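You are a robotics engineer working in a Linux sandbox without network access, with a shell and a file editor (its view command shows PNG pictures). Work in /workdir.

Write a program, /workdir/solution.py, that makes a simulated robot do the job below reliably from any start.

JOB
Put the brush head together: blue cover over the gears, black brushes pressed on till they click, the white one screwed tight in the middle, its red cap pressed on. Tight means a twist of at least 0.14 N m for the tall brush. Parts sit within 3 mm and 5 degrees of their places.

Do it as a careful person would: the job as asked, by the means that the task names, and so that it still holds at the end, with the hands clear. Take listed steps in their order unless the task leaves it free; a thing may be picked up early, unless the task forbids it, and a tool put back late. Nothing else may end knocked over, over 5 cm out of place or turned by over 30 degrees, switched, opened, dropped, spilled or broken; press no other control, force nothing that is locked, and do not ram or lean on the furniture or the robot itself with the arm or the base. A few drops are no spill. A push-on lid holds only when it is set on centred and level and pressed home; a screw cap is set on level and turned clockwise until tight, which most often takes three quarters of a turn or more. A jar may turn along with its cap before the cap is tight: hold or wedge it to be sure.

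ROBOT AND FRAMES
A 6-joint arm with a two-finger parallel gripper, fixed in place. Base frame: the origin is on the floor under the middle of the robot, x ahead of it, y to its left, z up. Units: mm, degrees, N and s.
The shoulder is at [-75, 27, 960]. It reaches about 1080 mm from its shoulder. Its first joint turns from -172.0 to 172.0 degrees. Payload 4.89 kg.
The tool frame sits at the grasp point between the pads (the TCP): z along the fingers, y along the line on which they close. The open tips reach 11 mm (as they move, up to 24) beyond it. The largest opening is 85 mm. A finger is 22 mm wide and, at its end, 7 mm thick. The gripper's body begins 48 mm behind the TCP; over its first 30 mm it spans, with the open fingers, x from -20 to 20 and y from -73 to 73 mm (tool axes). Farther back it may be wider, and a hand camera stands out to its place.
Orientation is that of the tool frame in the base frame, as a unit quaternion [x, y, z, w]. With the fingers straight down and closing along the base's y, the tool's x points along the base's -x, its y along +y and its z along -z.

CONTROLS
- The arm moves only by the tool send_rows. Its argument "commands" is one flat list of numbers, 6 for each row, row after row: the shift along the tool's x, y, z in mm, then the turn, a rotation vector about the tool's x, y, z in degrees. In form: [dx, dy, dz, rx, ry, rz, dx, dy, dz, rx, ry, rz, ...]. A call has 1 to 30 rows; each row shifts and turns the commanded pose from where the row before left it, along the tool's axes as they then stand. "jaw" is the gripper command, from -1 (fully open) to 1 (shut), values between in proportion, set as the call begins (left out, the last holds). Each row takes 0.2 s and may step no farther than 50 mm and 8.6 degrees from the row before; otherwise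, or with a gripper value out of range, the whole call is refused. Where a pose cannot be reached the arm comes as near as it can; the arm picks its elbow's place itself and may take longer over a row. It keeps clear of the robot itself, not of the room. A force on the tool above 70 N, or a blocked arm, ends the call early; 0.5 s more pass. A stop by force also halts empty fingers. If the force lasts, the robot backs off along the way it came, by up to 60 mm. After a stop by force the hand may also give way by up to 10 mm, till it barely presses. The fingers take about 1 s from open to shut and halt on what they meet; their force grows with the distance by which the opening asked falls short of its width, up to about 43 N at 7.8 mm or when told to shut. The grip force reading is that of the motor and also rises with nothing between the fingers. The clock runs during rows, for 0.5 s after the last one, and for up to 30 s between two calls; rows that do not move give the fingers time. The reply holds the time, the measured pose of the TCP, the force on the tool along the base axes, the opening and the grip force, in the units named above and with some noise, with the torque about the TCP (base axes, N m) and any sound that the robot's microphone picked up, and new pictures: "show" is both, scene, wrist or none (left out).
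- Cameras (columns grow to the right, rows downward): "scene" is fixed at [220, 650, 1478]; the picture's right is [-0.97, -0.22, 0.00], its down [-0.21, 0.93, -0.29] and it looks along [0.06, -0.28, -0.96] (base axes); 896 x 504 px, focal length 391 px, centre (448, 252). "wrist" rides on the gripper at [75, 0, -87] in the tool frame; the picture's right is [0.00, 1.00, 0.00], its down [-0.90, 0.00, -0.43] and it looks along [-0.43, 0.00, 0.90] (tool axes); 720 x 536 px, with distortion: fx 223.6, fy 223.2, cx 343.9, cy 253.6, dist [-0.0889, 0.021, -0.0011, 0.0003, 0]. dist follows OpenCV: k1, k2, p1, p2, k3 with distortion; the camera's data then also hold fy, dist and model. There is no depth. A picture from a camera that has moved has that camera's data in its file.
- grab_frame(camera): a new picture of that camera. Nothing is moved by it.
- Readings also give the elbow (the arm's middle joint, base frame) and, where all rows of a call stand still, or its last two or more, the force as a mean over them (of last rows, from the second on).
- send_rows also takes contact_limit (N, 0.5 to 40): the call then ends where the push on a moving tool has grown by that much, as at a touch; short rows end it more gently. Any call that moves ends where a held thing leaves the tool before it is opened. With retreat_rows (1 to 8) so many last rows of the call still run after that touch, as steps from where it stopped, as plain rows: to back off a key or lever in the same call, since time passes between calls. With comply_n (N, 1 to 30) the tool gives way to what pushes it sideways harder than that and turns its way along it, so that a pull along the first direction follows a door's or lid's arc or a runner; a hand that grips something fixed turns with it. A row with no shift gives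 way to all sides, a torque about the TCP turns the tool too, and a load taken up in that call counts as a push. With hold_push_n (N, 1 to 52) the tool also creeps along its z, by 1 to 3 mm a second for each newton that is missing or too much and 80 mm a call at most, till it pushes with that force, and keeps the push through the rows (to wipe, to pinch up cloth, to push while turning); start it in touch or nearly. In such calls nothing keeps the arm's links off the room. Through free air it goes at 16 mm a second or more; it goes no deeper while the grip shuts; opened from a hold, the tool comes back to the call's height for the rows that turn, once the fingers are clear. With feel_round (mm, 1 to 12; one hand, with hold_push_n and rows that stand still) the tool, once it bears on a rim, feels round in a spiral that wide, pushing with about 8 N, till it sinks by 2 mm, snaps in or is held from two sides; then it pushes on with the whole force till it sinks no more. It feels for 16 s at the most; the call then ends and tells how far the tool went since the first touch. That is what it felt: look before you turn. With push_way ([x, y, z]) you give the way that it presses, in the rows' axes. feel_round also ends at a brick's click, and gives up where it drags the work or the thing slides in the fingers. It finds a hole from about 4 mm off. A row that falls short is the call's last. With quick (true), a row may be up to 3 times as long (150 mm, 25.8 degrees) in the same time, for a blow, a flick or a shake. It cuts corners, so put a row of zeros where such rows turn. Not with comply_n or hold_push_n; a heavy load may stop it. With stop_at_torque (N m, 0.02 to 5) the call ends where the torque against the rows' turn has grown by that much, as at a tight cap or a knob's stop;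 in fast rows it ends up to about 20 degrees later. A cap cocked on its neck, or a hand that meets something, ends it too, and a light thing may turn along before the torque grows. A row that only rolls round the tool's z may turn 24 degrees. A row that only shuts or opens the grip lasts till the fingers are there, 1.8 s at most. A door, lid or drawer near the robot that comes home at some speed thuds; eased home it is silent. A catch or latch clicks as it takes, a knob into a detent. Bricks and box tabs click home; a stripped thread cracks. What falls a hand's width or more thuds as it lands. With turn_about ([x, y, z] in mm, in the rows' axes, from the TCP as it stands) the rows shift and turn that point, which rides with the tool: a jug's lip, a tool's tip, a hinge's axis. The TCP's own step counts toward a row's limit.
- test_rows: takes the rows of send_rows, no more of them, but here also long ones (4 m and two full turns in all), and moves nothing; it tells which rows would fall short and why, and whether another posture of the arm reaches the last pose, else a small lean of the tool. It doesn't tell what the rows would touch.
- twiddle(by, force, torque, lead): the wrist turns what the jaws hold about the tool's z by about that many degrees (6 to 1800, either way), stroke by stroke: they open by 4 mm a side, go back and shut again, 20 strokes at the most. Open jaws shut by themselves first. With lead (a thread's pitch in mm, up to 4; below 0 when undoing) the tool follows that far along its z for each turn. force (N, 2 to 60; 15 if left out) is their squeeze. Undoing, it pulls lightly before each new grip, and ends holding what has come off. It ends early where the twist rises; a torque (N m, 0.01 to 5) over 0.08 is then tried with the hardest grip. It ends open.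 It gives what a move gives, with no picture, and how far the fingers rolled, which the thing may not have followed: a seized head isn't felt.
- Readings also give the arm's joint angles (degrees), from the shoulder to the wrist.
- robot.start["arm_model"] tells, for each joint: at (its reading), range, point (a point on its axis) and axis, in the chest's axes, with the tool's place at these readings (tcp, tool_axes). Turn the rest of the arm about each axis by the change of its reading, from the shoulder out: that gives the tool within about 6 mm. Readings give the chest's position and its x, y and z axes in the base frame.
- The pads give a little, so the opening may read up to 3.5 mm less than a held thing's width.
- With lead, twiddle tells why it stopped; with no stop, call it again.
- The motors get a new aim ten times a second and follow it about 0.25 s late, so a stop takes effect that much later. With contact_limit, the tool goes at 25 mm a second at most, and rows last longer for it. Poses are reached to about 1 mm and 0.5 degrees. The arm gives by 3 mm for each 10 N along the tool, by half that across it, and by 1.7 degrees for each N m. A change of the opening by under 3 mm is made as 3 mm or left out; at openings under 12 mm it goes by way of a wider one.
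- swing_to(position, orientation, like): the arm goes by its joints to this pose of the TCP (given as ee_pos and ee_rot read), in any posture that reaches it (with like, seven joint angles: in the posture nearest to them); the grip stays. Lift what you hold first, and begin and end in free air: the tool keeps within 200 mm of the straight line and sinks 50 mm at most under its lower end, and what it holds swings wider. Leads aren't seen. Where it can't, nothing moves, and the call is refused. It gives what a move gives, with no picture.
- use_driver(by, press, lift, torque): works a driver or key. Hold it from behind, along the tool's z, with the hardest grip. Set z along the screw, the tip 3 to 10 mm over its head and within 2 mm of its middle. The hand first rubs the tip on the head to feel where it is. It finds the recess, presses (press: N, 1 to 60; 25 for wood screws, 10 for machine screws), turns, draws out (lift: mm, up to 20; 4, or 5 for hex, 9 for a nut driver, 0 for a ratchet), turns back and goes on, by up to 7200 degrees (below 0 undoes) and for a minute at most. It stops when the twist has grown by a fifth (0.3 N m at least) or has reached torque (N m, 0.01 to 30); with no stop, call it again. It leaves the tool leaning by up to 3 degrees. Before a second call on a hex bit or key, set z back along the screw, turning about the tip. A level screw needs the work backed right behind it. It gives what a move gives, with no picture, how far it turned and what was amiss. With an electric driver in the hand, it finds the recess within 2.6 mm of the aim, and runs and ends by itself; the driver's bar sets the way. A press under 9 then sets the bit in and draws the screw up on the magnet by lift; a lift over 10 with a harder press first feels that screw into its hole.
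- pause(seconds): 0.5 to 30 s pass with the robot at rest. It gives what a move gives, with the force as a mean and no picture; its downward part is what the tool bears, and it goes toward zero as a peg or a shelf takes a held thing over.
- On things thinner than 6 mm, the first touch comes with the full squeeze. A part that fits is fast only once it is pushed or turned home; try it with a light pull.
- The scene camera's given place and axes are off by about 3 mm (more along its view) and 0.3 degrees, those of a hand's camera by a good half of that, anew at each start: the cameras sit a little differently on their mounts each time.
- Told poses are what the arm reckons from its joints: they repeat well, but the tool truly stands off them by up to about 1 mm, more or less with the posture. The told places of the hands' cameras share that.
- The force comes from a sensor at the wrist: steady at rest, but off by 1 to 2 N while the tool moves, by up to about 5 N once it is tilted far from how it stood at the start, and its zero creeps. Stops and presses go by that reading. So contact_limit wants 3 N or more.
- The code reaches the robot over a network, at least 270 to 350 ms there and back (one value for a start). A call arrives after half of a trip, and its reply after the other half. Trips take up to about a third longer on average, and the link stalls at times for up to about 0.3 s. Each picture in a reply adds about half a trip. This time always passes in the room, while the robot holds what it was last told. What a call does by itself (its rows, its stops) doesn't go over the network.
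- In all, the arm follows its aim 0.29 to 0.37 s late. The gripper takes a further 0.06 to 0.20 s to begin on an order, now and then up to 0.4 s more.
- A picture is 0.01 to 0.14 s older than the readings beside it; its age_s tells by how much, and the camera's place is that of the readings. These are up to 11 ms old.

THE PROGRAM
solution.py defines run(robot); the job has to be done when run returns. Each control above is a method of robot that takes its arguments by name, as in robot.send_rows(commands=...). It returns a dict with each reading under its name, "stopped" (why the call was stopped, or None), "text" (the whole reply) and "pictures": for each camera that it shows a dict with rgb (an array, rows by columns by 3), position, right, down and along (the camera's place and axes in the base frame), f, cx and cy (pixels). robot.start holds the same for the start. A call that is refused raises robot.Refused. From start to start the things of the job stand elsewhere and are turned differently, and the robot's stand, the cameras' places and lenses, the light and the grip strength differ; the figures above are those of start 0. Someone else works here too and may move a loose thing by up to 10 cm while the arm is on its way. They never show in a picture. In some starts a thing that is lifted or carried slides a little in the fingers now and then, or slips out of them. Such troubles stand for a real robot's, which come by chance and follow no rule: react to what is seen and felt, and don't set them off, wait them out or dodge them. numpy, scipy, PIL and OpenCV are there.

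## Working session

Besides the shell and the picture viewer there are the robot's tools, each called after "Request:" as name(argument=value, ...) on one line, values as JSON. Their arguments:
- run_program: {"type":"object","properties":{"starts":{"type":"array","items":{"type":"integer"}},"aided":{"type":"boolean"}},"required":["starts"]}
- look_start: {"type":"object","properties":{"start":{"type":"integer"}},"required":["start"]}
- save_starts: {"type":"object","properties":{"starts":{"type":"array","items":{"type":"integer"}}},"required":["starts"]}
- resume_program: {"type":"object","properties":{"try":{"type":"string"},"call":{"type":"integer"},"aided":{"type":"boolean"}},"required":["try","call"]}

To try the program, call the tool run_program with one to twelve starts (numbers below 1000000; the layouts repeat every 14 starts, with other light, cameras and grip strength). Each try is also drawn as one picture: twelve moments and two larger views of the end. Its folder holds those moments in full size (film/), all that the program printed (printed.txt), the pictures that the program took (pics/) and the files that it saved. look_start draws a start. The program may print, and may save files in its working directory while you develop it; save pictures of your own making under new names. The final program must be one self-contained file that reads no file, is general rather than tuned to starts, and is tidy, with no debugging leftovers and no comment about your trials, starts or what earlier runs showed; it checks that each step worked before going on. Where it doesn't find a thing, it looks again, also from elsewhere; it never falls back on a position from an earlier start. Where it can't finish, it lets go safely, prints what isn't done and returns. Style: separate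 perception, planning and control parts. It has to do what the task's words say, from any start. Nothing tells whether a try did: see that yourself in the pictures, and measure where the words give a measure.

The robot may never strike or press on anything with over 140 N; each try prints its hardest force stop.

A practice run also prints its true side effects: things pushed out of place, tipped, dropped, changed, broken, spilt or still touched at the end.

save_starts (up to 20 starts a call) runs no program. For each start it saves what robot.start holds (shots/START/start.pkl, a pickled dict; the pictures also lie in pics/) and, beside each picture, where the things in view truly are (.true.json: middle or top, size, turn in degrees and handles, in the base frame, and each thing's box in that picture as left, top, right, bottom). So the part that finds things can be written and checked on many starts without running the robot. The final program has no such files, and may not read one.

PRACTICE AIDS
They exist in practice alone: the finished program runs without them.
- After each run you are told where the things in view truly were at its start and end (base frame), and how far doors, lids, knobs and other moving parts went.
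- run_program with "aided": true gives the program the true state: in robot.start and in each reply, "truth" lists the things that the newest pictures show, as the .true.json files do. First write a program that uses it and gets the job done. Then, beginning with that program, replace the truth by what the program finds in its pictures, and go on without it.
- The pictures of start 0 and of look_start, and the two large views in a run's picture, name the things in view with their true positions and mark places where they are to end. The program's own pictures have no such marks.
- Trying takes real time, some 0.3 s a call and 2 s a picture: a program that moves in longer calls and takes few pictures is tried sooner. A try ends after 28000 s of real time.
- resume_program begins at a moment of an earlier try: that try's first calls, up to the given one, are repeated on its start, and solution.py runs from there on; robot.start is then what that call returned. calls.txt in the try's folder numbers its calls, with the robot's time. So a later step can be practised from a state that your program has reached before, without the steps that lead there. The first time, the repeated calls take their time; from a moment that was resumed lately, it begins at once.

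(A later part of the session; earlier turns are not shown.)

View /workdir/runs/028_start104/film.png

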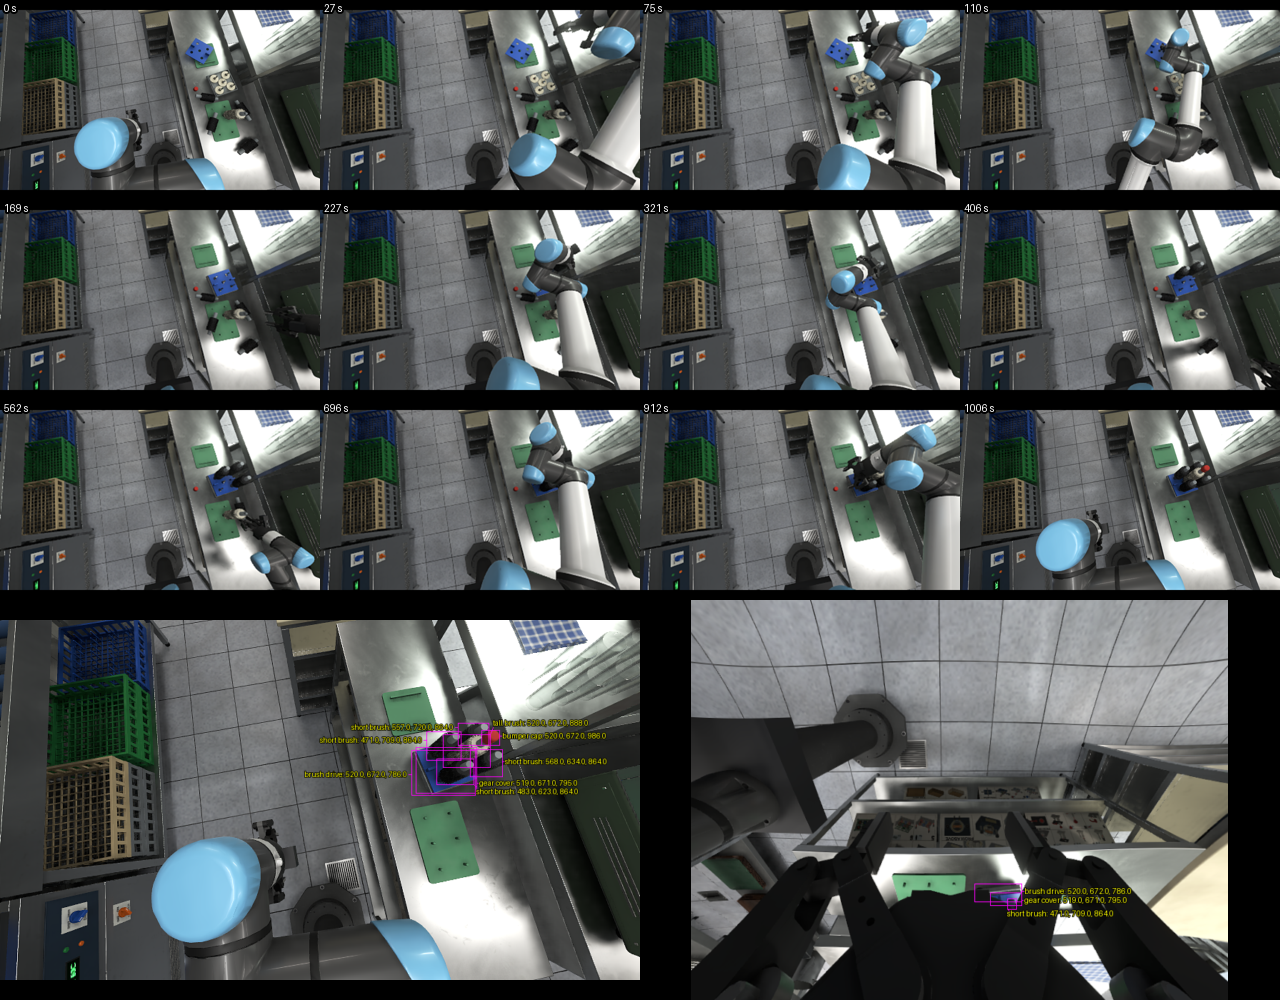

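```bash
cd /workdir && cat build.sh && ./build.sh final && wc solution.py && awk 'length>120' solution.py | wc -l && python -m pyflakes solution.py 2>&1 | head; sed -n 1,400p solution.py
```

```text
#!/bin/bash
cd /workdir; cat src/[a-z]_*.py > solution.py
if [ "$1" != final ]; then
sed -i 's/^\( *\)\(rise = max(0, rise - THREAD_PITCH \* stroke.*\)$/\1\2; _log("  stroke twist %.2f"%twist, change[:3], squeeze)/' solution.py
cat dev/debug.py >> solution.py; [ -n "$1" ] && cat $1 >> solution.py; fi
python -c "import solution" ; rm -rf __pycache__
 1737 10310 81629 solution.py
0
python3.13: No module named pyflakes
"""Assemble the brush head: gear cover, four black brushes, white brush, red cap.

Units are mm, degrees and N. A pose is a 4 x 4 matrix in the base frame. The z axis of a part
points up once the part is mounted.

The file has five parts: geometry, perception, planning, control and the job itself.
"""
import itertools
from collections import namedtuple
from functools import partial

import cv2
import numpy as np
from scipy.spatial.transform import Rotation

# ======================================================================================
# Geometry: poses, the parts and the robot
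# ======================================================================================

X, Y, Z = np.eye(3)


def unit(v):
    v = np.asarray(v, float)
    return v / np.maximum(np.linalg.norm(v, axis=-1, keepdims=True), 1e-9)


def pose(position=(0, 0, 0), rotation=np.eye(3)):
    matrix = np.eye(4)
    matrix[:3, :3], matrix[:3, 3] = rotation, position
    return matrix


def turn(axis, degrees):
    return pose(rotation=Rotation.from_rotvec(unit(axis) * np.radians(degrees)).as_matrix())


def aimed(position, z_axis, x_hint=None):
    """The pose with this z axis whose x axis is nearest to the hint."""
    z = unit(z_axis)
    hint = np.eye(3)[np.argmin(abs(z))] if x_hint is None else np.asarray(x_hint, float)
    x = unit(hint - z * (hint @ z))
    return pose(position, np.column_stack([x, np.cross(z, x), z]))


def inverse(matrix):
    return pose(-matrix[:3, 3] @ matrix[:3, :3], matrix[:3, :3].T)


def apply(matrix, points):
    return np.asarray(points, float) @ matrix[:3, :3].T + matrix[:3, 3]


def moved(matrix, shift):
    return pose(shift) @ matrix


def screw(step):
    """The pose for a shift and a rotation vector in degrees."""
    return pose(step[:3], Rotation.from_rotvec(np.radians(step[3:])).as_matrix())


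def step_between(start, end):
    relative = inverse(start) @ end
    return np.r_[relative[:3, 3], np.degrees(Rotation.from_matrix(relative[:3, :3]).as_rotvec())]


def angle_between(a, b):
    return np.degrees(np.arccos(np.clip(unit(a) @ unit(b), -1, 1)))


def bearing_of(direction):
    return np.degrees(np.arctan2(direction[1], direction[0]))


def distance(a, b):
    return np.linalg.norm(a[:3, 3] - b[:3, 3])


def ramp(value, zero, one):
    return np.clip((value - zero) / (one - zero), 0, 1)


# A round part is a stack of drums along its z axis, measured from its middle.
Drum = namedtuple("Drum", "radius low high colour rounding", defaults=[0])
Kind = namedtuple("Kind", "name colour drums")

BLACK = Kind("black brush", "black", (Drum(26.7, -35.5, 47, "black"), Drum(11.5, -74, -35.5, "grey"),
                                      Drum(10.8, 47, 74, "grey")))
WHITE = Kind("white brush", "cream", (Drum(27.5, -59, 59, "cream"), Drum(11.5, -98, -59, "grey"),
                                      Drum(10.8, 59, 86, "grey"), Drum(5.2, 86, 98, "grey")))
CAP = Kind("red cap", "red", (Drum(14.2, -11.3, 11.3, "red", 3.5),))
COVER = Kind("blue cover", "blue", ())      # origin: middle of the plate's top; fins along x
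DRIVE = Kind("drive", "cream", ())          # origin: top of the middle gear

BENCH_TOP, BENCH_DEPTH, BENCH_LENGTH = 750, 382, 1380
BOARD_HALF, BOARD_TOP, PEG_TOP = (125, 85), 758, 774
PEGS = [(x, y) for x in (-85, 0, 85) for y in (-43, 43)]
GEAR_TOP, GEAR_RADIUS = 782, 28.5
SPINDLES = 42.4 * np.array([[0, 0, 0], [1, 1, 0], [-1, 1, 0], [-1, -1, 0], [1, -1, 0]])
SPINDLE_TIPS = (810, 822, 822, 822, 822)
COVER_HALF, COVER_THICKNESS, HOLE_RADIUS = 78, 4, 10
FIN_MIDDLE, FIN_HALF = np.array([60, 0, 10]), np.array([15, 4, 10])
COVER_SEAT, BRUSH_SEAT, CAP_SEAT = 787, 790, 974

CAMERA_IN_TOOL = np.array([75, 0, -87])
FULL_OPENING = 85


def knuckle(opening):
    """The tool z of the fingers' last joint, which swings forward as they close."""
    return -77.5 + np.sqrt(57.5 ** 2 - (opening / 2 - 5.7) ** 2)


def fingertip(opening):
    return knuckle(opening) + 44.5


def finger_balls(opening):
    """Balls (x, y, z, radius in the tool frame) that fill both fingers."""
    y, z = opening / 2, knuckle(opening)
    balls = [(x, y + 3.7, z + along, 4) for x in (-7.3, 0, 7.3) for along in (40.8, 33, 25, 17, 10)]
    balls += [(x, y + out, z + along, 8) for x in (-5.5, 5.5)
              for out, along in ((9, 2), (12, 11), (20, 0), (25, -7))]
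    for share in (0.25, 0.5, 0.75):
        balls += [(x, 13 + share * (y - 5.5), -77.5 + share * (z + 77.5), 8) for x in (-12, 12)]
        balls.append((0, 58 + share * (y - 32.5), -80 + share * (z + 73), 13))
    balls = np.array(balls)
    return np.vstack([balls, balls * [1, -1, 1, 1]])


# ======================================================================================
# Perception
# ======================================================================================

def sample(image, pixels, outside=0.0):
    """Bilinear values of an image at an array of pixels, rows by columns by 2."""
    pixels = np.clip(pixels, -1e4, 1e4).astype(np.float32)
    return cv2.remap(image, pixels[..., 0], pixels[..., 1], cv2.INTER_LINEAR,
                     borderMode=cv2.BORDER_CONSTANT, borderValue=outside)


def blur(image, sigma):
    return cv2.GaussianBlur(image, (0, 0), sigma)


def grey_balance(pictures):
    """The colour that the steel of the bench has in these pictures, at unit brightness."""
    pixels = np.vstack([picture["rgb"][:260:2, 250:440:2].reshape(-1, 3) for picture in pictures])
    pixels = pixels.astype(np.float32)
    light = pixels.mean(1, keepdims=True)
    tints = (pixels / np.maximum(light, 1))[(light[:, 0] > 50) & (light[:, 0] < 190)]
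    balance = np.ones(3, np.float32)
    for tolerance in (0.32, 0.2, 0.15, 0.12):
        plain = np.ptp(tints / balance, axis=1) < tolerance
        if plain.sum() > 100:
            balance = np.median(tints[plain], axis=0)
    return balance


class View:
    """A picture of the hand camera: its lens, its place and maps of how well colours match."""

    def __init__(self, picture, opening, tool, balance, mount=np.eye(4)):
        self.focal = np.array([picture["f"], picture.get("fy", picture["f"])])
        self.centre = np.array([picture["cx"], picture["cy"]])
        self.lens = picture.get("dist", [0] * 5)
        self.told = aimed(picture["position"], picture["along"], picture["right"])
        self.camera = self.told @ mount
        self.tool = tool
        self.clear = np.zeros(picture["rgb"].shape[:2], np.float32)
        self.clear[3:380, 3:-3] = 1
        fingers = finger_balls(opening)
        self.hide(apply(tool, fingers[:, :3]), fingers[:, 3] + 2.5)
        self.rgb = blur(picture["rgb"].astype(np.float32), 0.7) / balance
        self._map_colours()

    def _map_colours(self):
        """match: how well a pixel has a colour, 0 to 1. tone: a map that drops at its border."""
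        red, green, blue = self.rgb.transpose(2, 0, 1)
        light = self.rgb.mean(2)
        colourful = np.ptp(self.rgb, axis=2) / (light + 25)
        glare = blur(ramp(light, 215, 230), 1.0)
        warm = blur((red - blue) / (light + 8) * (1 - glare), 1.3)
        plain = ramp(blur(abs(red - green) / (light + 8), 1.0), 0.13, 0.07)
        cream = ramp(warm, 0.03, 0.11) * plain * ramp(blur(light, 2.0), 20, 40)
        redness = (red - np.maximum(green, blue)) / (red + 15)
        self.match = {
            "dark": ramp(np.log(light + 1), np.log(110), np.log(22)) * ramp(colourful, 0.45, 0.25),
            "green": ramp((green - np.maximum(red, blue)) / (green + 20), 0.06, 0.16),
            "black": ramp(blur(light, 0.8), 75, 40) * ramp(colourful, 0.45, 0.25),
            "cream": cream,
            "gear": np.maximum(cream, 0.7 * glare),
            "red": ramp(redness, 0.12, 0.35),
            "blue": ramp((blue - np.maximum(red, green)) / (blue + 20), 0.12, 0.35),
            "grey": ramp(colourful, 0.4, 0.25) * (1 - 0.7 * cream),
        }
        self.tone = {"black": -light, "cream": 100 * cream, "gear": blur(light, 1.6),
                     "red": 150 * np.maximum(redness, 0), "blue": blue - (red + green) / 2,
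                     "grey": self.rgb}

    @property
    def eye(self):
        return self.camera[:3, 3]

    def project(self, points):
        local = (np.asarray(points, float) - self.eye) @ self.camera[:3, :3]
        x, y = np.moveaxis(local[..., :2] / np.maximum(local[..., 2:], 1), -1, 0)
        k1, k2, p1, p2, k3 = self.lens
        r = x * x + y * y
        gain = 1 + r * (k1 + r * (k2 + r * k3))
        bent = np.stack([x * gain + 2 * p1 * x * y + p2 * (r + 2 * x * x),
                         y * gain + p1 * (r + 2 * y * y) + 2 * p2 * x * y], -1)
        return bent * self.focal + self.centre

    def hide(self, centres, radii):
        """Leave out what these balls cover in the picture."""
        depths = (centres - self.eye) @ self.camera[:3, 2]
        for pixel, depth, radius in zip(self.project(centres), depths, radii):
            if depth > radius and abs(pixel).max() < 2000:
                cv2.circle(self.clear, tuple(int(v) for v in pixel.round()),
                           int(self.focal[0] * radius / depth + 1), 0, -1)

    def look_up(self, colour, points):
        """How well the colour matches at a grid of points; nan where they are not in sight."""
        pixels = self.project(points)
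        return np.where(sample(self.clear, pixels) > 0.5, sample(self.match[colour], pixels), np.nan)


# ---- Outlines: the edges that a thing shows to an eye, in the thing's own frame -------

Edge = namedtuple("Edge", "colour points tangents outward")


def spokes(count):
    angles = np.linspace(0, 2 * np.pi, count, endpoint=False)
    return np.column_stack([np.cos(angles), np.sin(angles), np.zeros(count)])


def keep(edge, mask):
    return Edge(edge.colour, *(np.broadcast_to(field, edge.points.shape)[mask] for field in edge[1:]))


def sight_lines(points, eye):
    """Points on the way from each point to the eye."""
    return points[:, None] + np.arange(2, 80, 3)[:, None] * unit(eye - points)[:, None]


def round_outline(kind, eye):
    edges = []
    for drum in kind.drums:
        lean = np.arccos(min(1, drum.radius / max(np.hypot(*eye[:2]), 1e-6)))
        heights = np.arange(drum.low + 2, drum.high - drum.rounding - 1, 3 if drum.radius < 20 else 5)[:, None]
        for angle in np.arctan2(eye[1], eye[0]) + (lean * np.array([-1, 1]) if lean else np.empty(0)):
            out = np.array([np.cos(angle), np.sin(angle), 0])
            edges.append(Edge(drum.colour, drum.radius * out + heights * Z, Z, out))
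        out = spokes(32 if drum.radius > 8 else 12)
        for height, way, rounding in ((drum.low, -Z, 0), (drum.high, Z, drum.rounding)):
            points = drum.radius * out + height * Z - rounding * (out + way)
            side, face = ((eye - points) * out).sum(1) > 0, (eye - points) @ way > 0
            normals = unit(np.cross(np.cross(Z, out), eye - points))
            points = points + rounding * normals * np.sign((normals * (out + way)).sum(1, keepdims=True))
            shown = side | face if drum.colour == "grey" else side ^ face
            edges.append(keep(Edge(drum.colour, points, np.cross(Z, out), out + way), shown))
    visible = []
    for edge in edges:
        lines = sight_lines(edge.points, eye)
        radii, heights = np.hypot(lines[..., 0], lines[..., 1]), lines[..., 2]
        covered = [(radii < drum.radius - 0.5) & (heights > drum.low + 0.2) & (heights < drum.high - 0.2)
                   for drum in kind.drums]
        visible.append(keep(edge, ~np.any(covered, axis=(0, 2)) | (len(kind.drums) == 1)))
    return visible


def cover_outline(eye):
    edges = []
    for out in spokes(4):
        along = np.cross(Z, out)
        depth = COVER_THICKNESS if eye @ out > COVER_HALF else 0
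        points = COVER_HALF * out + np.arange(-72, 73, 6)[:, None] * along - depth * Z
        edges.append(keep(Edge("blue", points, along, out), (abs(points[:, 1]) > 14) | (abs(out[1]) > 0.5)))
    out = spokes(16)
    for centre in SPINDLES:
        far_wall = (eye - centre) @ out.T < HOLE_RADIUS
        points = centre + HOLE_RADIUS * out - COVER_THICKNESS * far_wall[:, None] * Z
        edges.append(Edge("blue", points, np.cross(Z, out), -out))
    return edges


def drive_outline(eye):
    out, edges = spokes(48), []
    for centre in SPINDLES:
        points = centre + GEAR_RADIUS * out
        gaps = np.sort(np.linalg.norm(points[:, None] - SPINDLES, axis=2), axis=1)[:, 1]
        edges.append(keep(Edge("gear", points, np.cross(Z, out), out), gaps > GEAR_RADIUS + 9))
    return edges


def outline(kind, where, view):
    """The edges of a thing in the base frame, one Edge for each colour."""
    eye = apply(inverse(where), view.eye)
    edges = (cover_outline(eye) if kind is COVER else drive_outline(eye) if kind is DRIVE
             else round_outline(kind, eye))
    merged = []
    for colour in sorted({edge.colour for edge in edges}):
        points, tangents, outward = (
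            np.vstack([np.broadcast_to(edge[field], edge.points.shape) for edge in edges if edge.colour == colour])
            for field in (1, 2, 3))
        if len(points):
            merged.append(Edge(colour, apply(where, points), tangents @ where[:3, :3].T, outward @ where[:3, :3].T))
    return merged


# ---- Fitting: move an outline till it lies on the edges in the pictures ---------------

FAINT_EDGE = {"black": 2.5, "cream": 5, "gear": 4, "red": 6, "blue": 4, "grey": 3}
EDGE_BLUR = {"black": 1.5, "cream": 2.0, "gear": 1.0, "red": 1.0, "blue": 1.0, "grey": 1.0}

Probe = namedtuple("Probe", "points slopes offsets strengths scatter view")
Fit = namedtuple("Fit", "kind pose support count")


def probe(view, edge, reach):
    """Look across each point of an edge for borders up to reach pixels away.

    slopes tells how many pixels a point moves across the edge for each mm along a base axis.
    """
    pixels = view.project(edge.points)
    along = unit(view.project(edge.points + 0.1 * edge.tangents) - pixels)
    across = along[:, ::-1] * [1, -1]
    slopes = np.column_stack([((view.project(edge.points + 0.1 * axis) - pixels) * across).sum(1) / 0.1
                              for axis in (X, Y, Z)])
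    sense = np.where((slopes * edge.outward).sum(1) < 0, -1, 1)[:, None]
    steps = np.arange(-reach - 3, reach + 4)
    grid = pixels[:, None] + steps[:, None] * (sense * across)[:, None]
    tone = sum(sample(view.tone[edge.colour], grid + side * along[:, None]) for side in (-1.5, 0, 1.5)) / 3
    match, clear = sample(view.match[edge.colour], grid), sample(view.clear, grid)
    drop = (tone[:, 1:-3] - tone[:, 3:-1]) / 2
    if drop.ndim == 3:
        drop = np.sqrt((drop ** 2).mean(2))
    before, here, after = drop[:, :-2], drop[:, 1:-1], drop[:, 2:]
    peak = (here > before) & (here >= after) & (here > 0)
    offsets = steps[3:-3] + np.where(peak, 0.5 * (after - before) / np.maximum(2 * here - before - after, 1e-6), 0)
    strengths = peak * here ** 2 / (here ** 2 + FAINT_EDGE[edge.colour] ** 2) * match[:, :-6]
    strengths *= clear[:, :-6] * clear[:, 6:]
    if edge.colour in ("red", "blue"):
        strengths *= 1 - 0.8 * match[:, 6:]
    seen = clear[:, reach:reach + 7].min(1) > 0.5
    return Probe(edge.points[seen], (sense * slopes)[seen], offsets[seen], strengths[seen],
                 EDGE_BLUR[edge.colour], view)


def probes(kind, where, views, reach):
    found = [probe(view, edge, reach) for view in views for edge in outline(kind, where, view)]
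    return [p for p in found if len(p.points)]


def sensitivity(found, pivot):
    """Pixels across the edge for each mm and degree that the points move about the pivot."""
    moments = np.cross(found.points - pivot[:3, 3], found.slopes) * np.pi / 180
    return np.hstack([found.slopes @ pivot[:3, :3], moments @ pivot[:3, :3]])


def solve_step(found, jacobians, reach, so_far, spread):
    """The step that best brings probes onto their borders, the whole move held within spread."""
    jacobian = np.vstack(jacobians)
    offsets, strengths = np.vstack([p.offsets for p in found]), np.vstack([p.strengths for p in found])
    scatter = np.concatenate([np.full(len(p.points), p.scatter) for p in found])
    stiffness = 1 / np.asarray(spread, float) ** 2
    step = np.zeros(len(stiffness))
    for width in np.geomspace(reach / 2, reach / 4, 5):
        widths = np.hypot(width, 0.6 * scatter)[:, None]
        shares = strengths * np.exp(-0.5 * ((offsets - (jacobian @ step)[:, None]) / widths) ** 2)
        total = shares.sum(1) + 1e-9
        weights = total / (total + 0.25) / (3 * scatter ** 2)
        targets = (shares * offsets).sum(1) / total
        step = np.linalg.solve((jacobian.T * weights) @ jacobian + np.diag(stiffness),
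                               jacobian.T @ (weights * targets) - stiffness * so_far)
    return step


def rate(kind, where, views):
    """support is the share of the outline in sight that lies on a border of the right colour."""
    hits = [(p.strengths * np.exp(-0.5 * (p.offsets / (1.2 * p.scatter)) ** 2)).max(1)
            for p in probes(kind, where, views, 4)]
    hits = np.concatenate(hits + [np.empty(0)])
    return Fit(kind, where, hits.sum() / (len(hits) + 8), len(hits))


def fit(kind, guess, views, spread=(15, 15, 15, 12, 12, 12), pivot=None, reaches=(12, 8, 5, 3, 3)):
    """Refine a pose. spread: how far it is likely off, along and about the pivot's axes."""
    pivot = guess if pivot is None else pivot
    where, so_far = guess, np.zeros(6)
    for reach in reaches:
        found = probes(kind, where, views, reach)
        if not found:
            break
        frame = pivot @ pose(so_far[:3])
        so_far += solve_step(found, [sensitivity(p, frame) for p in found], reach, so_far, spread)
        where = pivot @ screw(so_far) @ inverse(pivot) @ guess
```

```bash
cd /workdir && sed -n 400,830p solution.py
```

```text
        where = pivot @ screw(so_far) @ inverse(pivot) @ guess
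    return rate(kind, where, views)


def calibrate(drive, views):
    """Fit the drive together with the camera's offset on its mount; returns both poses."""
    spread = (10, 10, 0.05, 0.02, 0.02, 5, 2, 2, 4, 0.2, 0.2, 0.2)
    drive = moved(drive, (GEAR_TOP - drive[2, 3]) * Z)
    so_far = np.zeros(12)
    for reach in (8, 6, 4, 4, 4):
        where = drive @ screw(so_far[:6])
        found = probes(DRIVE, where, views, reach)
        jacobians = [np.hstack([sensitivity(p, where), -sensitivity(p, p.view.camera)]) for p in found]
        so_far += solve_step(found, jacobians, reach, so_far, spread)
        for view in views:
            view.camera = view.told @ screw(so_far[6:])
    return drive @ screw(so_far[:6]), screw(so_far[6:])


# ---- Finding: first guesses from maps of the bench, then fits -------------------------

Bench = namedtuple("Bench", "front back end")

CELL = 4
FARTHEST = 1220
MAP_X, MAP_Y = np.arange(160, 960, CELL), np.arange(-200, 1300, CELL)


def level(height):
    return np.stack(np.meshgrid(MAP_X, MAP_Y, [height]), -1)[:, :, 0].astype(float)


def colour_map(views, colour, height, strict=0.5):
    """How much of this colour the views see at this height; strict weighs the one that sees least."""
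    layers = np.array([view.look_up(colour, level(height)) for view in views])
    seen = np.isfinite(layers).sum(0)
    mean = np.nansum(layers, 0) / np.maximum(seen, 1)
    least = np.where(np.isfinite(layers), layers, 1).min(0) * (seen > 0)
    return ((1 - strict) * mean + strict * least).astype(np.float32)


def best_places(image, bench, shape, yaws, count, floor, apart):
    """Slide a shape over a map at each yaw; returns (x, y, yaw) of the best matches.

    shape(x, y) gives the masks of the shape's inside and of the margin round it.
    """
    x, y = np.meshgrid(*[np.arange(-168, 169, CELL)] * 2)
    scores = []
    for yaw in np.radians(yaws):
        inside, margin = shape(x * np.cos(yaw) + y * np.sin(yaw), y * np.cos(yaw) - x * np.sin(yaw))
        kernel = inside / inside.sum() - 0.8 * margin / margin.sum()
        scores.append(cv2.filter2D(image, -1, kernel.astype(np.float32), borderType=cv2.BORDER_REPLICATE))
    best, which = np.max(scores, 0) * on_bench(bench, level(0), 25), np.argmax(scores, 0)
    places = []
    while len(places) < count and best.max() > floor:
        row, column = np.unravel_index(best.argmax(), best.shape)
        places.append((MAP_X[column], MAP_Y[row], yaws[which[row, column]]))
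        cv2.circle(best, (int(column), int(row)), apart // CELL, 0, -1)
    return places


def oblong(half_length, half_width):
    def shape(x, y):
        outside = np.maximum(abs(x) - half_length, abs(y) - half_width)
        return outside < -3, (outside > 4) & (outside < 14)
    return shape


def disc(radius):
    def shape(x, y):
        outside = np.hypot(x, y) - radius
        return outside < -2, (outside > 6) & (outside < 16)
    return shape


def gears(x, y):
    radii = np.min([np.hypot(x - cx, y - cy) for cx, cy, _ in SPINDLES], 0)
    return (radii > 10) & (radii < 26), (radii > 33) & (np.maximum(abs(x), abs(y)) < 72)


def straight_steps(views, axis, span):
    """For each row or column of the map: how clearly a step in colour, other than a board's, runs along it."""
    totals = []
    for view in views:
        pixels = view.project(level(BENCH_TOP))
        shade = np.log(sample(view.rgb, pixels) + 20)
        shade[sample(view.clear * (view.match["green"] < 0.5), pixels) < 0.5] = np.nan
        shade[:3] = shade[-3:] = shade[:, :3] = shade[:, -3:] = np.nan
        near, wide = (np.linalg.norm(np.roll(shade, gap, axis) - np.roll(shade, -gap, axis), axis=2) for gap in (1, 3))
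        steps = np.minimum(np.minimum(near, wide) - 0.3 * wide, 0.3).compress(span, 1 - axis)
        totals.append([np.nansum(steps, 1 - axis), np.isfinite(steps).sum(1 - axis)])
    total, count = np.sum(totals, 0)
    return np.maximum(total, 0) / (count + 20)


def find_bench(views):
    """The front and back edges of the bench (x) and its end (y)."""
    steps = straight_steps(views, 1, MAP_Y > 0)
    pairs = np.outer(steps, steps) * (abs(MAP_X - MAP_X[:, None] - BENCH_DEPTH - 6) < 10)
    front = float(MAP_X[list(np.unravel_index(pairs.argmax(), pairs.shape))].mean() - BENCH_DEPTH / 2)
    steps = straight_steps(views, 0, (MAP_X > front + 20) & (MAP_X < front + BENCH_DEPTH - 20))
    return Bench(front, front + BENCH_DEPTH, float(MAP_Y[np.argmax(steps * (MAP_Y < 160))]))


def on_bench(bench, points, overhang=0):
    x, y = points[..., 0], points[..., 1]
    return ((x > bench.front - overhang) & (x < bench.back + overhang) & (y > bench.end - overhang)
            & (np.hypot(x, y) < FARTHEST))


def find_board(views, bench):
    """The pose of the green board with the pegs, or None."""
    places = best_places(colour_map(views, "green", BOARD_TOP, 0), bench, oblong(*BOARD_HALF),
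                         range(0, 180, 3), 2, 0.25, 150)
    nearest = min(places, key=lambda place: place[1], default=None)
    return nearest and moved(turn(Z, nearest[2]), (*nearest[:2], 0))


def guess_drives(views, bench):
    places = best_places(colour_map(views, "gear", GEAR_TOP), bench, gears, range(0, 90, 5), 4, 0.25, 40)
    return [moved(turn(Z, yaw), (x, y, GEAR_TOP)) for x, y, yaw in places]


def guess_covers(views, bench):
    blue = colour_map(views, "blue", 772)
    places = best_places(blue, bench, oblong(COVER_HALF, COVER_HALF), range(0, 90, 5), 2, 0.4, 80)
    return [moved(turn(Z, yaw), (x, y, 772)) for x, y, yaw in places]


def guess_caps(views, bench):
    places = best_places(colour_map(views, "red", 767), bench, disc(14), [0], 3, 0.35, 40)
    return [pose((x, y, 766)) for x, y, _ in places]


def guess_brushes(kind, views, bench):
    """Brushes that lie and brushes that stand, in turns."""
    bristles, colour = kind.drums[0], "dark" if kind is BLACK else kind.colour
    middle, half = (bristles.low + bristles.high) / 2, (bristles.high - bristles.low) / 2
    layer = colour_map(views, colour, 780)
    places = best_places(layer, bench, oblong(half, bristles.radius), range(0, 180, 10), 12, 0.25, 44)
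    lying = [aimed((x, y, 780), turn(Z, yaw)[:3, 0]) for x, y, yaw in places]
    height = BOARD_TOP - kind.drums[1].low + middle
    column = np.mean([colour_map(views, colour, height + share * half, 0.2) for share in (-0.8, -0.3, 0.3, 0.8)], 0)
    places = best_places(column, bench, disc(bristles.radius), [0], 5, 0.15, 44)
    standing = [pose((x, y, height)) for x, y, _ in places]
    in_turns = itertools.chain(*itertools.zip_longest(lying, standing))
    return [guess @ pose(-middle * Z) for guess in in_turns if guess is not None]


def fin_evidence(cover, views):
    """The contrast within the blue at the places where the fins would stand."""
    x, y = np.meshgrid(np.arange(-13, 13.1, 2), np.arange(-12, 12.1))
    total = 0
    for view, side in itertools.product(views, (-1, 1)):
        points = np.stack([side * FIN_MIDDLE[0] + x, y, np.full_like(x, 10)], -1)
        pixels = view.project(apply(cover, points))
        usable = sample(view.clear * view.match["blue"], pixels) > 0.9
        shade = np.log(sample(view.rgb[..., 2], pixels) + 5)
        pairs = usable[1:] & usable[:-1]
        total += (abs(np.diff(shade, axis=0)) * pairs).sum() / (pairs.sum() + 50)
    return total


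def fit_cover(guess, views):
    plate = fit(COVER, guess, views, reaches=(16, 12, 8, 5, 3, 3)).pose
    plate = max((plate, plate @ turn(Z, 90)), key=lambda where: fin_evidence(where, views))
    return fit(COVER, plate, views, reaches=(3, 3))


def fit_brush(kind, guess, views):
    """A fit that also tries the brush end for end, shifted and tilted."""
    turns = [pose(shift * Z) @ turn(X, flip) for flip in (0, 180) for shift in (-12, 0, 12)]
    tilts = [turn(axis, angle) for axis in (X, Y) for angle in (-14, 14)]
    best = fit(kind, guess, views)
    if best.support < 0.4 and filling(best, views) > 0.6:
        rivals = [aimed(guess[:3, 3], turn(Z, yaw)[:3, 0]) for yaw in range(0, 180, 30)]
        rivals += [guess @ pose(shift * Z) @ turn(X, flip) for flip in (0, 180) for shift in (-36, -18, 18, 36)]
        best = max(best, *(fit(kind, where, views) for where in rivals), key=lambda found: found.support)
    while best.support > 0.25 and filling(best, views) > 0.5:
        rivals = [best.pose @ change for change in turns]
        if best.support < 0.62:
            rivals += [moved(best.pose, side * 12 * axis) for axis in (X, Y, Z) for side in (-1, 1)]
            rivals += [best.pose @ pose(end * Z) @ tilt @ pose(-end * Z) for tilt in tilts for end in (-50, 50)]
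        rival = max((fit(kind, where, views, reaches=(6, 4)) for where in rivals), key=lambda found: found.support)
        if rival.support < best.support + 0.02:
            break
        best = fit(kind, rival.pose, views, reaches=(4, 3))
    return best


def hole_evidence(cap, views):
    """Above 0 where the cap's base shows its dark hole; below 0 where it doesn't, or where the top does."""
    total = 0
    for view, side in itertools.product(views, (-1, 1)):
        points = apply(cap, np.array([3, 10.5])[:, None, None] * spokes(12) + side * CAP.drums[0].high * Z)
        middle, ring = np.log(sample(view.rgb[..., 0], view.project(points)) + 10).mean(1)
        facing = ramp(side * unit(view.eye - cap[:3, 3]) @ cap[:3, 2], 0.15, 0.5)
        total += facing * (ring - middle - 0.35 if side < 0 else -max(0, ring - middle))
    return total / max(len(views), 1)


def fit_cap(guess, views):
    """A fit that tries the cap upright, on its head and on its side; in doubt it stands upright."""
    def merit(found):
        return found.support + 0.2 * hole_evidence(found.pose, views) + 0.025 * (found.pose[2, 2] > 0.8)

    middle = pose(guess[:3, 3])
    starts = [guess, middle, middle @ turn(X, 180)] + [middle @ turn(Z, yaw) @ turn(Y, 90) for yaw in range(0, 360, 45)]
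    fits = [fit(CAP, start, views, (10, 10, 10, 25, 25, 1), reaches=(8, 5, 3, 3, 3)) for start in starts]
    return max(fits, key=merit)


def fit_drive(guess, views):
    return fit(DRIVE, guess, views, (10, 10, 2, 0.02, 0.02, 5), reaches=(6, 4, 3))


def fit_held(kind, hold, view):
    """A part in the fingers: nearly as it was gripped, unless it has clearly slid. Returns (fit, slid)."""
    pads = view.tool @ pose(14 * Z)

    def attempt(x, z, pitch):
        guess = pads @ screw((x, 0, z, 0, pitch, 0)) @ inverse(pads) @ view.tool @ inverse(hold)
        return fit(kind, guess, [view], (3, 0.7, 3, 1, 5, 2), pads, reaches=(8, 5, 3, 3))

    steady = attempt(0, 0, 0)
    rivals = [attempt(0, 0, pitch) for pitch in (-5, 5, -10, 10, -16, 16, -24, 24)]
    if max(found.support for found in [steady, *rivals]) < 0.52:
        rivals += [attempt(x, z, pitch) for x, z in itertools.product(range(-14, 15, 7), repeat=2)
                   for pitch in (0, -8, 8, -18, 18, -30, 30) if 0 < abs(x) + abs(z) <= 14]
    best = max(rivals, key=lambda found: found.support)
    return (best, True) if best.support > steady.support + 0.055 else (steady, False)


def filling(found, views):
    """How well the colour matches all over a round part's main drum."""
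    drum = found.kind.drums[0]
    heights = np.linspace(drum.low + 5, drum.high - 5, 8)[:, None, None] * Z
    points = apply(found.pose, heights + 0.7 * drum.radius * spokes(8))
    matches = np.array([view.look_up(drum.colour, points) for view in views])
    return np.nansum(matches) / (np.isfinite(matches).sum() + 1)


def showing(where, views, share=0.3):
    """The views that show more than this share of the room round a pose."""
    points = apply(where, 35 * np.vstack([np.eye(3), -np.eye(3)]))[None]
    return [view for view in views if sample(view.clear, view.project(points)).mean() > share]


def sightings(thing, views):
    return len(showing(thing.pose, views, 0.7))


def overlap(a, b):
    """Whether two fitted parts would have to share their room."""
    if not a.kind.drums or not b.kind.drums:
        return a.kind is b.kind and distance(a.pose, b.pose) < 30
    cores = [apply(f.pose, np.linspace(f.kind.drums[0].low + 12, f.kind.drums[0].high - 12, 9)[:, None] * Z)
             for f in (a, b)]
    gap = np.linalg.norm(cores[0][:, None] - cores[1], axis=2).min()
    return gap < 0.75 * (a.kind.drums[0].radius + b.kind.drums[0].radius)


def plausible(found, views, bench):
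    if not on_bench(bench, found.pose[:3, 3], 20) or found.pose[2, 3] < BENCH_TOP:
        return False
    if not found.kind.drums:
        return found.support > 0.36 and sightings(found, views) > (found.kind is DRIVE)
    return found.support > 0.47 and sightings(found, views) > 1 and filling(found, views) > 0.5


FINDERS = {DRIVE: (guess_drives, fit_drive), COVER: (guess_covers, fit_cover), CAP: (guess_caps, fit_cap),
           BLACK: (partial(guess_brushes, BLACK), partial(fit_brush, BLACK)),
           WHITE: (partial(guess_brushes, WHITE), partial(fit_brush, WHITE))}


def find(kind, views, bench, count=1, hints=(), taken=()):
    """Up to count things of a kind, the clearest first. hints: poses to try first; taken: things to pass over."""
    guess, refine = FINDERS[kind]
    accepted = []
    for where in [*hints, *guess(views, bench)]:
        sure = [thing for thing in accepted if thing.support > 0.62]
        if len(sure) >= count:
            break
        if any(overlap(Fit(kind, where, 0, 0), thing) for thing in [*sure, *taken]):
            continue
        found = refine(where, showing(where, views))
        rivals = [thing for thing in accepted if overlap(found, thing)]
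        if (plausible(found, views, bench) and all(found.support > thing.support for thing in rivals)
                and not any(overlap(found, thing) for thing in taken)):
            accepted = [thing for thing in accepted if not overlap(found, thing)] + [found]
    return sorted(accepted, key=lambda thing: -thing.support)[:count]


# ======================================================================================
# Planning
# ======================================================================================

# ---- Kinematics of the arm, in the posture with the elbow up --------------------------

SHOULDER = np.array([60, 0, 960.0])
UPPER_ARM, FOREARM, SIDE_STEP, WRIST_LINK, HAND_LENGTH = 425, 392, 134, 100, 242.1
JOINT_LOW, JOINT_HIGH = np.array([-165, -90, 9, -60, 14, -172]), np.array([165, 108, 158, 266, 164, 172])
# For angles of the first joint: the least angle of the second that keeps the arm off the robot's body.
LEAN_LIMIT = ((20, 30, 40, 70, 120, 165), (-45, -29, -18, -14, 2, 30))


def arm_frames(joints):
    """The tool's pose, the points elbow, first and last wrist joint, and the arm plane's normal."""
    q1, q2, q3, q4, q5, q6 = np.radians(joints)
    out, side = np.array([np.cos(q1), np.sin(q1), 0]), np.array([-np.sin(q1), np.cos(q1), 0])
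    elbow = SHOULDER + UPPER_ARM * (np.sin(q2) * out + np.cos(q2) * Z)
    wrist = elbow + FOREARM * (np.sin(q2 + q3) * out + np.cos(q2 + q3) * Z)
    pitch = q2 + q3 - q4
    link, down = np.cos(pitch) * out - np.sin(pitch) * Z, -np.sin(pitch) * out - np.cos(pitch) * Z
    hand = wrist + SIDE_STEP * side + WRIST_LINK * link
    z = np.sin(q5) * down + np.cos(q5) * side
    rolled = np.cos(q5) * down - np.sin(q5) * side
    x, y = -np.cos(q6) * link - np.sin(q6) * rolled, np.sin(q6) * link - np.cos(q6) * rolled
    return pose(hand + HAND_LENGTH * z, np.column_stack([x, y, z])), elbow, wrist, hand, side


def joints_for(tool):
    """The joint angles for a pose of the tool, or None if it is out of reach."""
    z = tool[:3, 2]
    hand = tool[:3, 3] - HAND_LENGTH * z - SHOULDER
    if np.hypot(*hand[:2]) < SIDE_STEP + 20:
        return None
    q1 = np.arctan2(hand[1], hand[0]) - np.arcsin(SIDE_STEP / np.hypot(*hand[:2]))
    out, side = np.array([np.cos(q1), np.sin(q1), 0]), np.array([-np.sin(q1), np.cos(q1), 0])
    pitch = np.arctan2(-z @ out, -z[2])
    link = np.cos(pitch) * out - np.sin(pitch) * Z
    wrist = hand - WRIST_LINK * link
    bend = ((wrist @ out) ** 2 + wrist[2] ** 2 - UPPER_ARM ** 2 - FOREARM ** 2) / (2 * UPPER_ARM * FOREARM)
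    if abs(bend) > 1:
        return None
    q3 = np.arccos(bend)
    q2 = np.arctan2(wrist @ out, wrist[2]) - np.arctan2(FOREARM * np.sin(q3), UPPER_ARM + FOREARM * bend)
    q6 = np.arctan2(tool[:3, 1] @ link, -tool[:3, 0] @ link)
    return np.degrees([q1, q2, q3, q2 + q3 - pitch, np.arccos(np.clip(z @ side, -1, 1)), q6])


def within_limits(joints):
    return joints is not None and bool(np.all((joints > JOINT_LOW) & (joints < JOINT_HIGH)))


# ---- Room: solids that the robot's balls have to keep off -----------------------------

Solid = namedtuple("Solid", "pose half round")

HAND_BALLS = np.array([(0, -18, -82, 26), (0, 18, -82, 26), (0, 0, -102, 42), (0, 0, -130, 45), (0, 0, -165, 45),
                       (0, 0, -200, 52), (80, 0, -98, 30), (55, 0, -120, 22), (-45, 0, -105, 28)], float)
NO_BALLS = np.empty((0, 4))


def block(low, high):
    low, high = np.array(low, float), np.array(high, float)
    return Solid(pose((low + high) / 2), (high - low) / 2, False)


def post(where, radius, low, high):
    return Solid(where @ pose((low + high) / 2 * Z), np.array([radius, 1e3, (high - low) / 2]), True)


def furniture(bench, parts=()):
    """First the bench; behind it a counter with a post, a machine and a shelf; the robot's stand.

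    The counter begins no nearer than the parts that lie against it reach.
    """
    front, back, end = bench
    counter = max([back + 26] + [part.pose[0, 3] + part.kind.drums[0].radius for part in parts if part.kind.drums])
    return [block((front, end, 0), (back, end + BENCH_LENGTH, BENCH_TOP)),
            block((min(counter, back + 38), -900, 0), (2000, 2000, 862)),
            block((back + 25, end + 645, 0), (2000, end + 707, 2000)),
            block((back + 105, -900, 0), (2000, 2000, 2000)),
            block((back, -900, 1450), (2000, 2000, 2000)),
            block((-250, -150, 0), (190, 150, 830))]


def board_solids(board):
    return [Solid(board @ pose(BENCH_TOP * Z), np.array([*BOARD_HALF, BOARD_TOP - BENCH_TOP]), False)] + [
        post(board @ pose((x, y, 0)), 6.5, BENCH_TOP, PEG_TOP) for x, y in PEGS]


def solids(kind, where):
    if kind is DRIVE:
        return [Solid(where @ pose(-16 * Z), np.array([82, 82, 17]), False)] + [
            post(where @ pose(place), 5, 0, tip - GEAR_TOP) for place, tip in zip(SPINDLES, SPINDLE_TIPS)]
    if kind is COVER:
        half = np.array([COVER_HALF, COVER_HALF, COVER_THICKNESS / 2])
        fins = [Solid(where @ pose(FIN_MIDDLE * [side, 1, 1]), FIN_HALF, False) for side in (-1, 1)]
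        return [Solid(where @ pose(-half[2] * Z), half, False), *fins]
    return [post(where, drum.radius + 0.5, drum.low, drum.high) for drum in kind.drums]


def part_balls(kind, where):
    """Balls that wrap a part."""
    if kind is COVER:
        balls = [(x, y, 0, 16) for x, y in itertools.product(np.linspace(-68, 68, 7), repeat=2)]
        balls += [(side * FIN_MIDDLE[0], 0, 10, 18) for side in (-1, 1)]
    else:
        balls = [(0, 0, z, drum.radius + 3) for drum in kind.drums
                 for z in np.linspace(drum.low + 6, drum.high - 6, int((drum.high - drum.low) / 15) + 1)]
    balls = np.array(balls, float)
    return np.column_stack([apply(where, balls[:, :3]), balls[:, 3]])


class Room:
    """A set of solids, and how far the robot with given openings and a load stays from them."""

    def __init__(self, obstacles, openings, load=NO_BALLS):
        self.axes = np.array([solid.pose[:3, :3] for solid in obstacles])
        self.origins = np.array([inverse(solid.pose)[:3, 3] for solid in obstacles])
        self.halves = np.array([solid.half for solid in obstacles])
        self.round = np.array([solid.round for solid in obstacles])
        self.hand = np.vstack([*map(finger_balls, np.atleast_1d(openings)), HAND_BALLS, load])

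    def gap(self, balls, skip=0):
        """The least gap between the balls and the solids, leaving out the first skip of them."""
        local = balls[:, :3] @ self.axes + self.origins[:, None]
        local[self.round, :, 0] = np.hypot(local[self.round, :, 0], local[self.round, :, 1])
        local[self.round, :, 1] = 0
        beyond = abs(local) - self.halves[:, None]
        gaps = np.linalg.norm(np.maximum(beyond, 0), axis=2) + np.minimum(beyond.max(2), 0)
        return (gaps[skip:] - balls[:, 3]).min()

    def clearance(self, joints):
        tool, elbow, wrist, hand, side = arm_frames(joints)
        centres = apply(tool, self.hand[:, :3])
        forearm = np.linspace(elbow, wrist, 9)
        links = np.vstack([forearm, np.linspace(SHOULDER, elbow, 6) + SIDE_STEP * side,
                           [wrist + share * SIDE_STEP * side for share in (-0.1, 0.5, 1)], hand])
```

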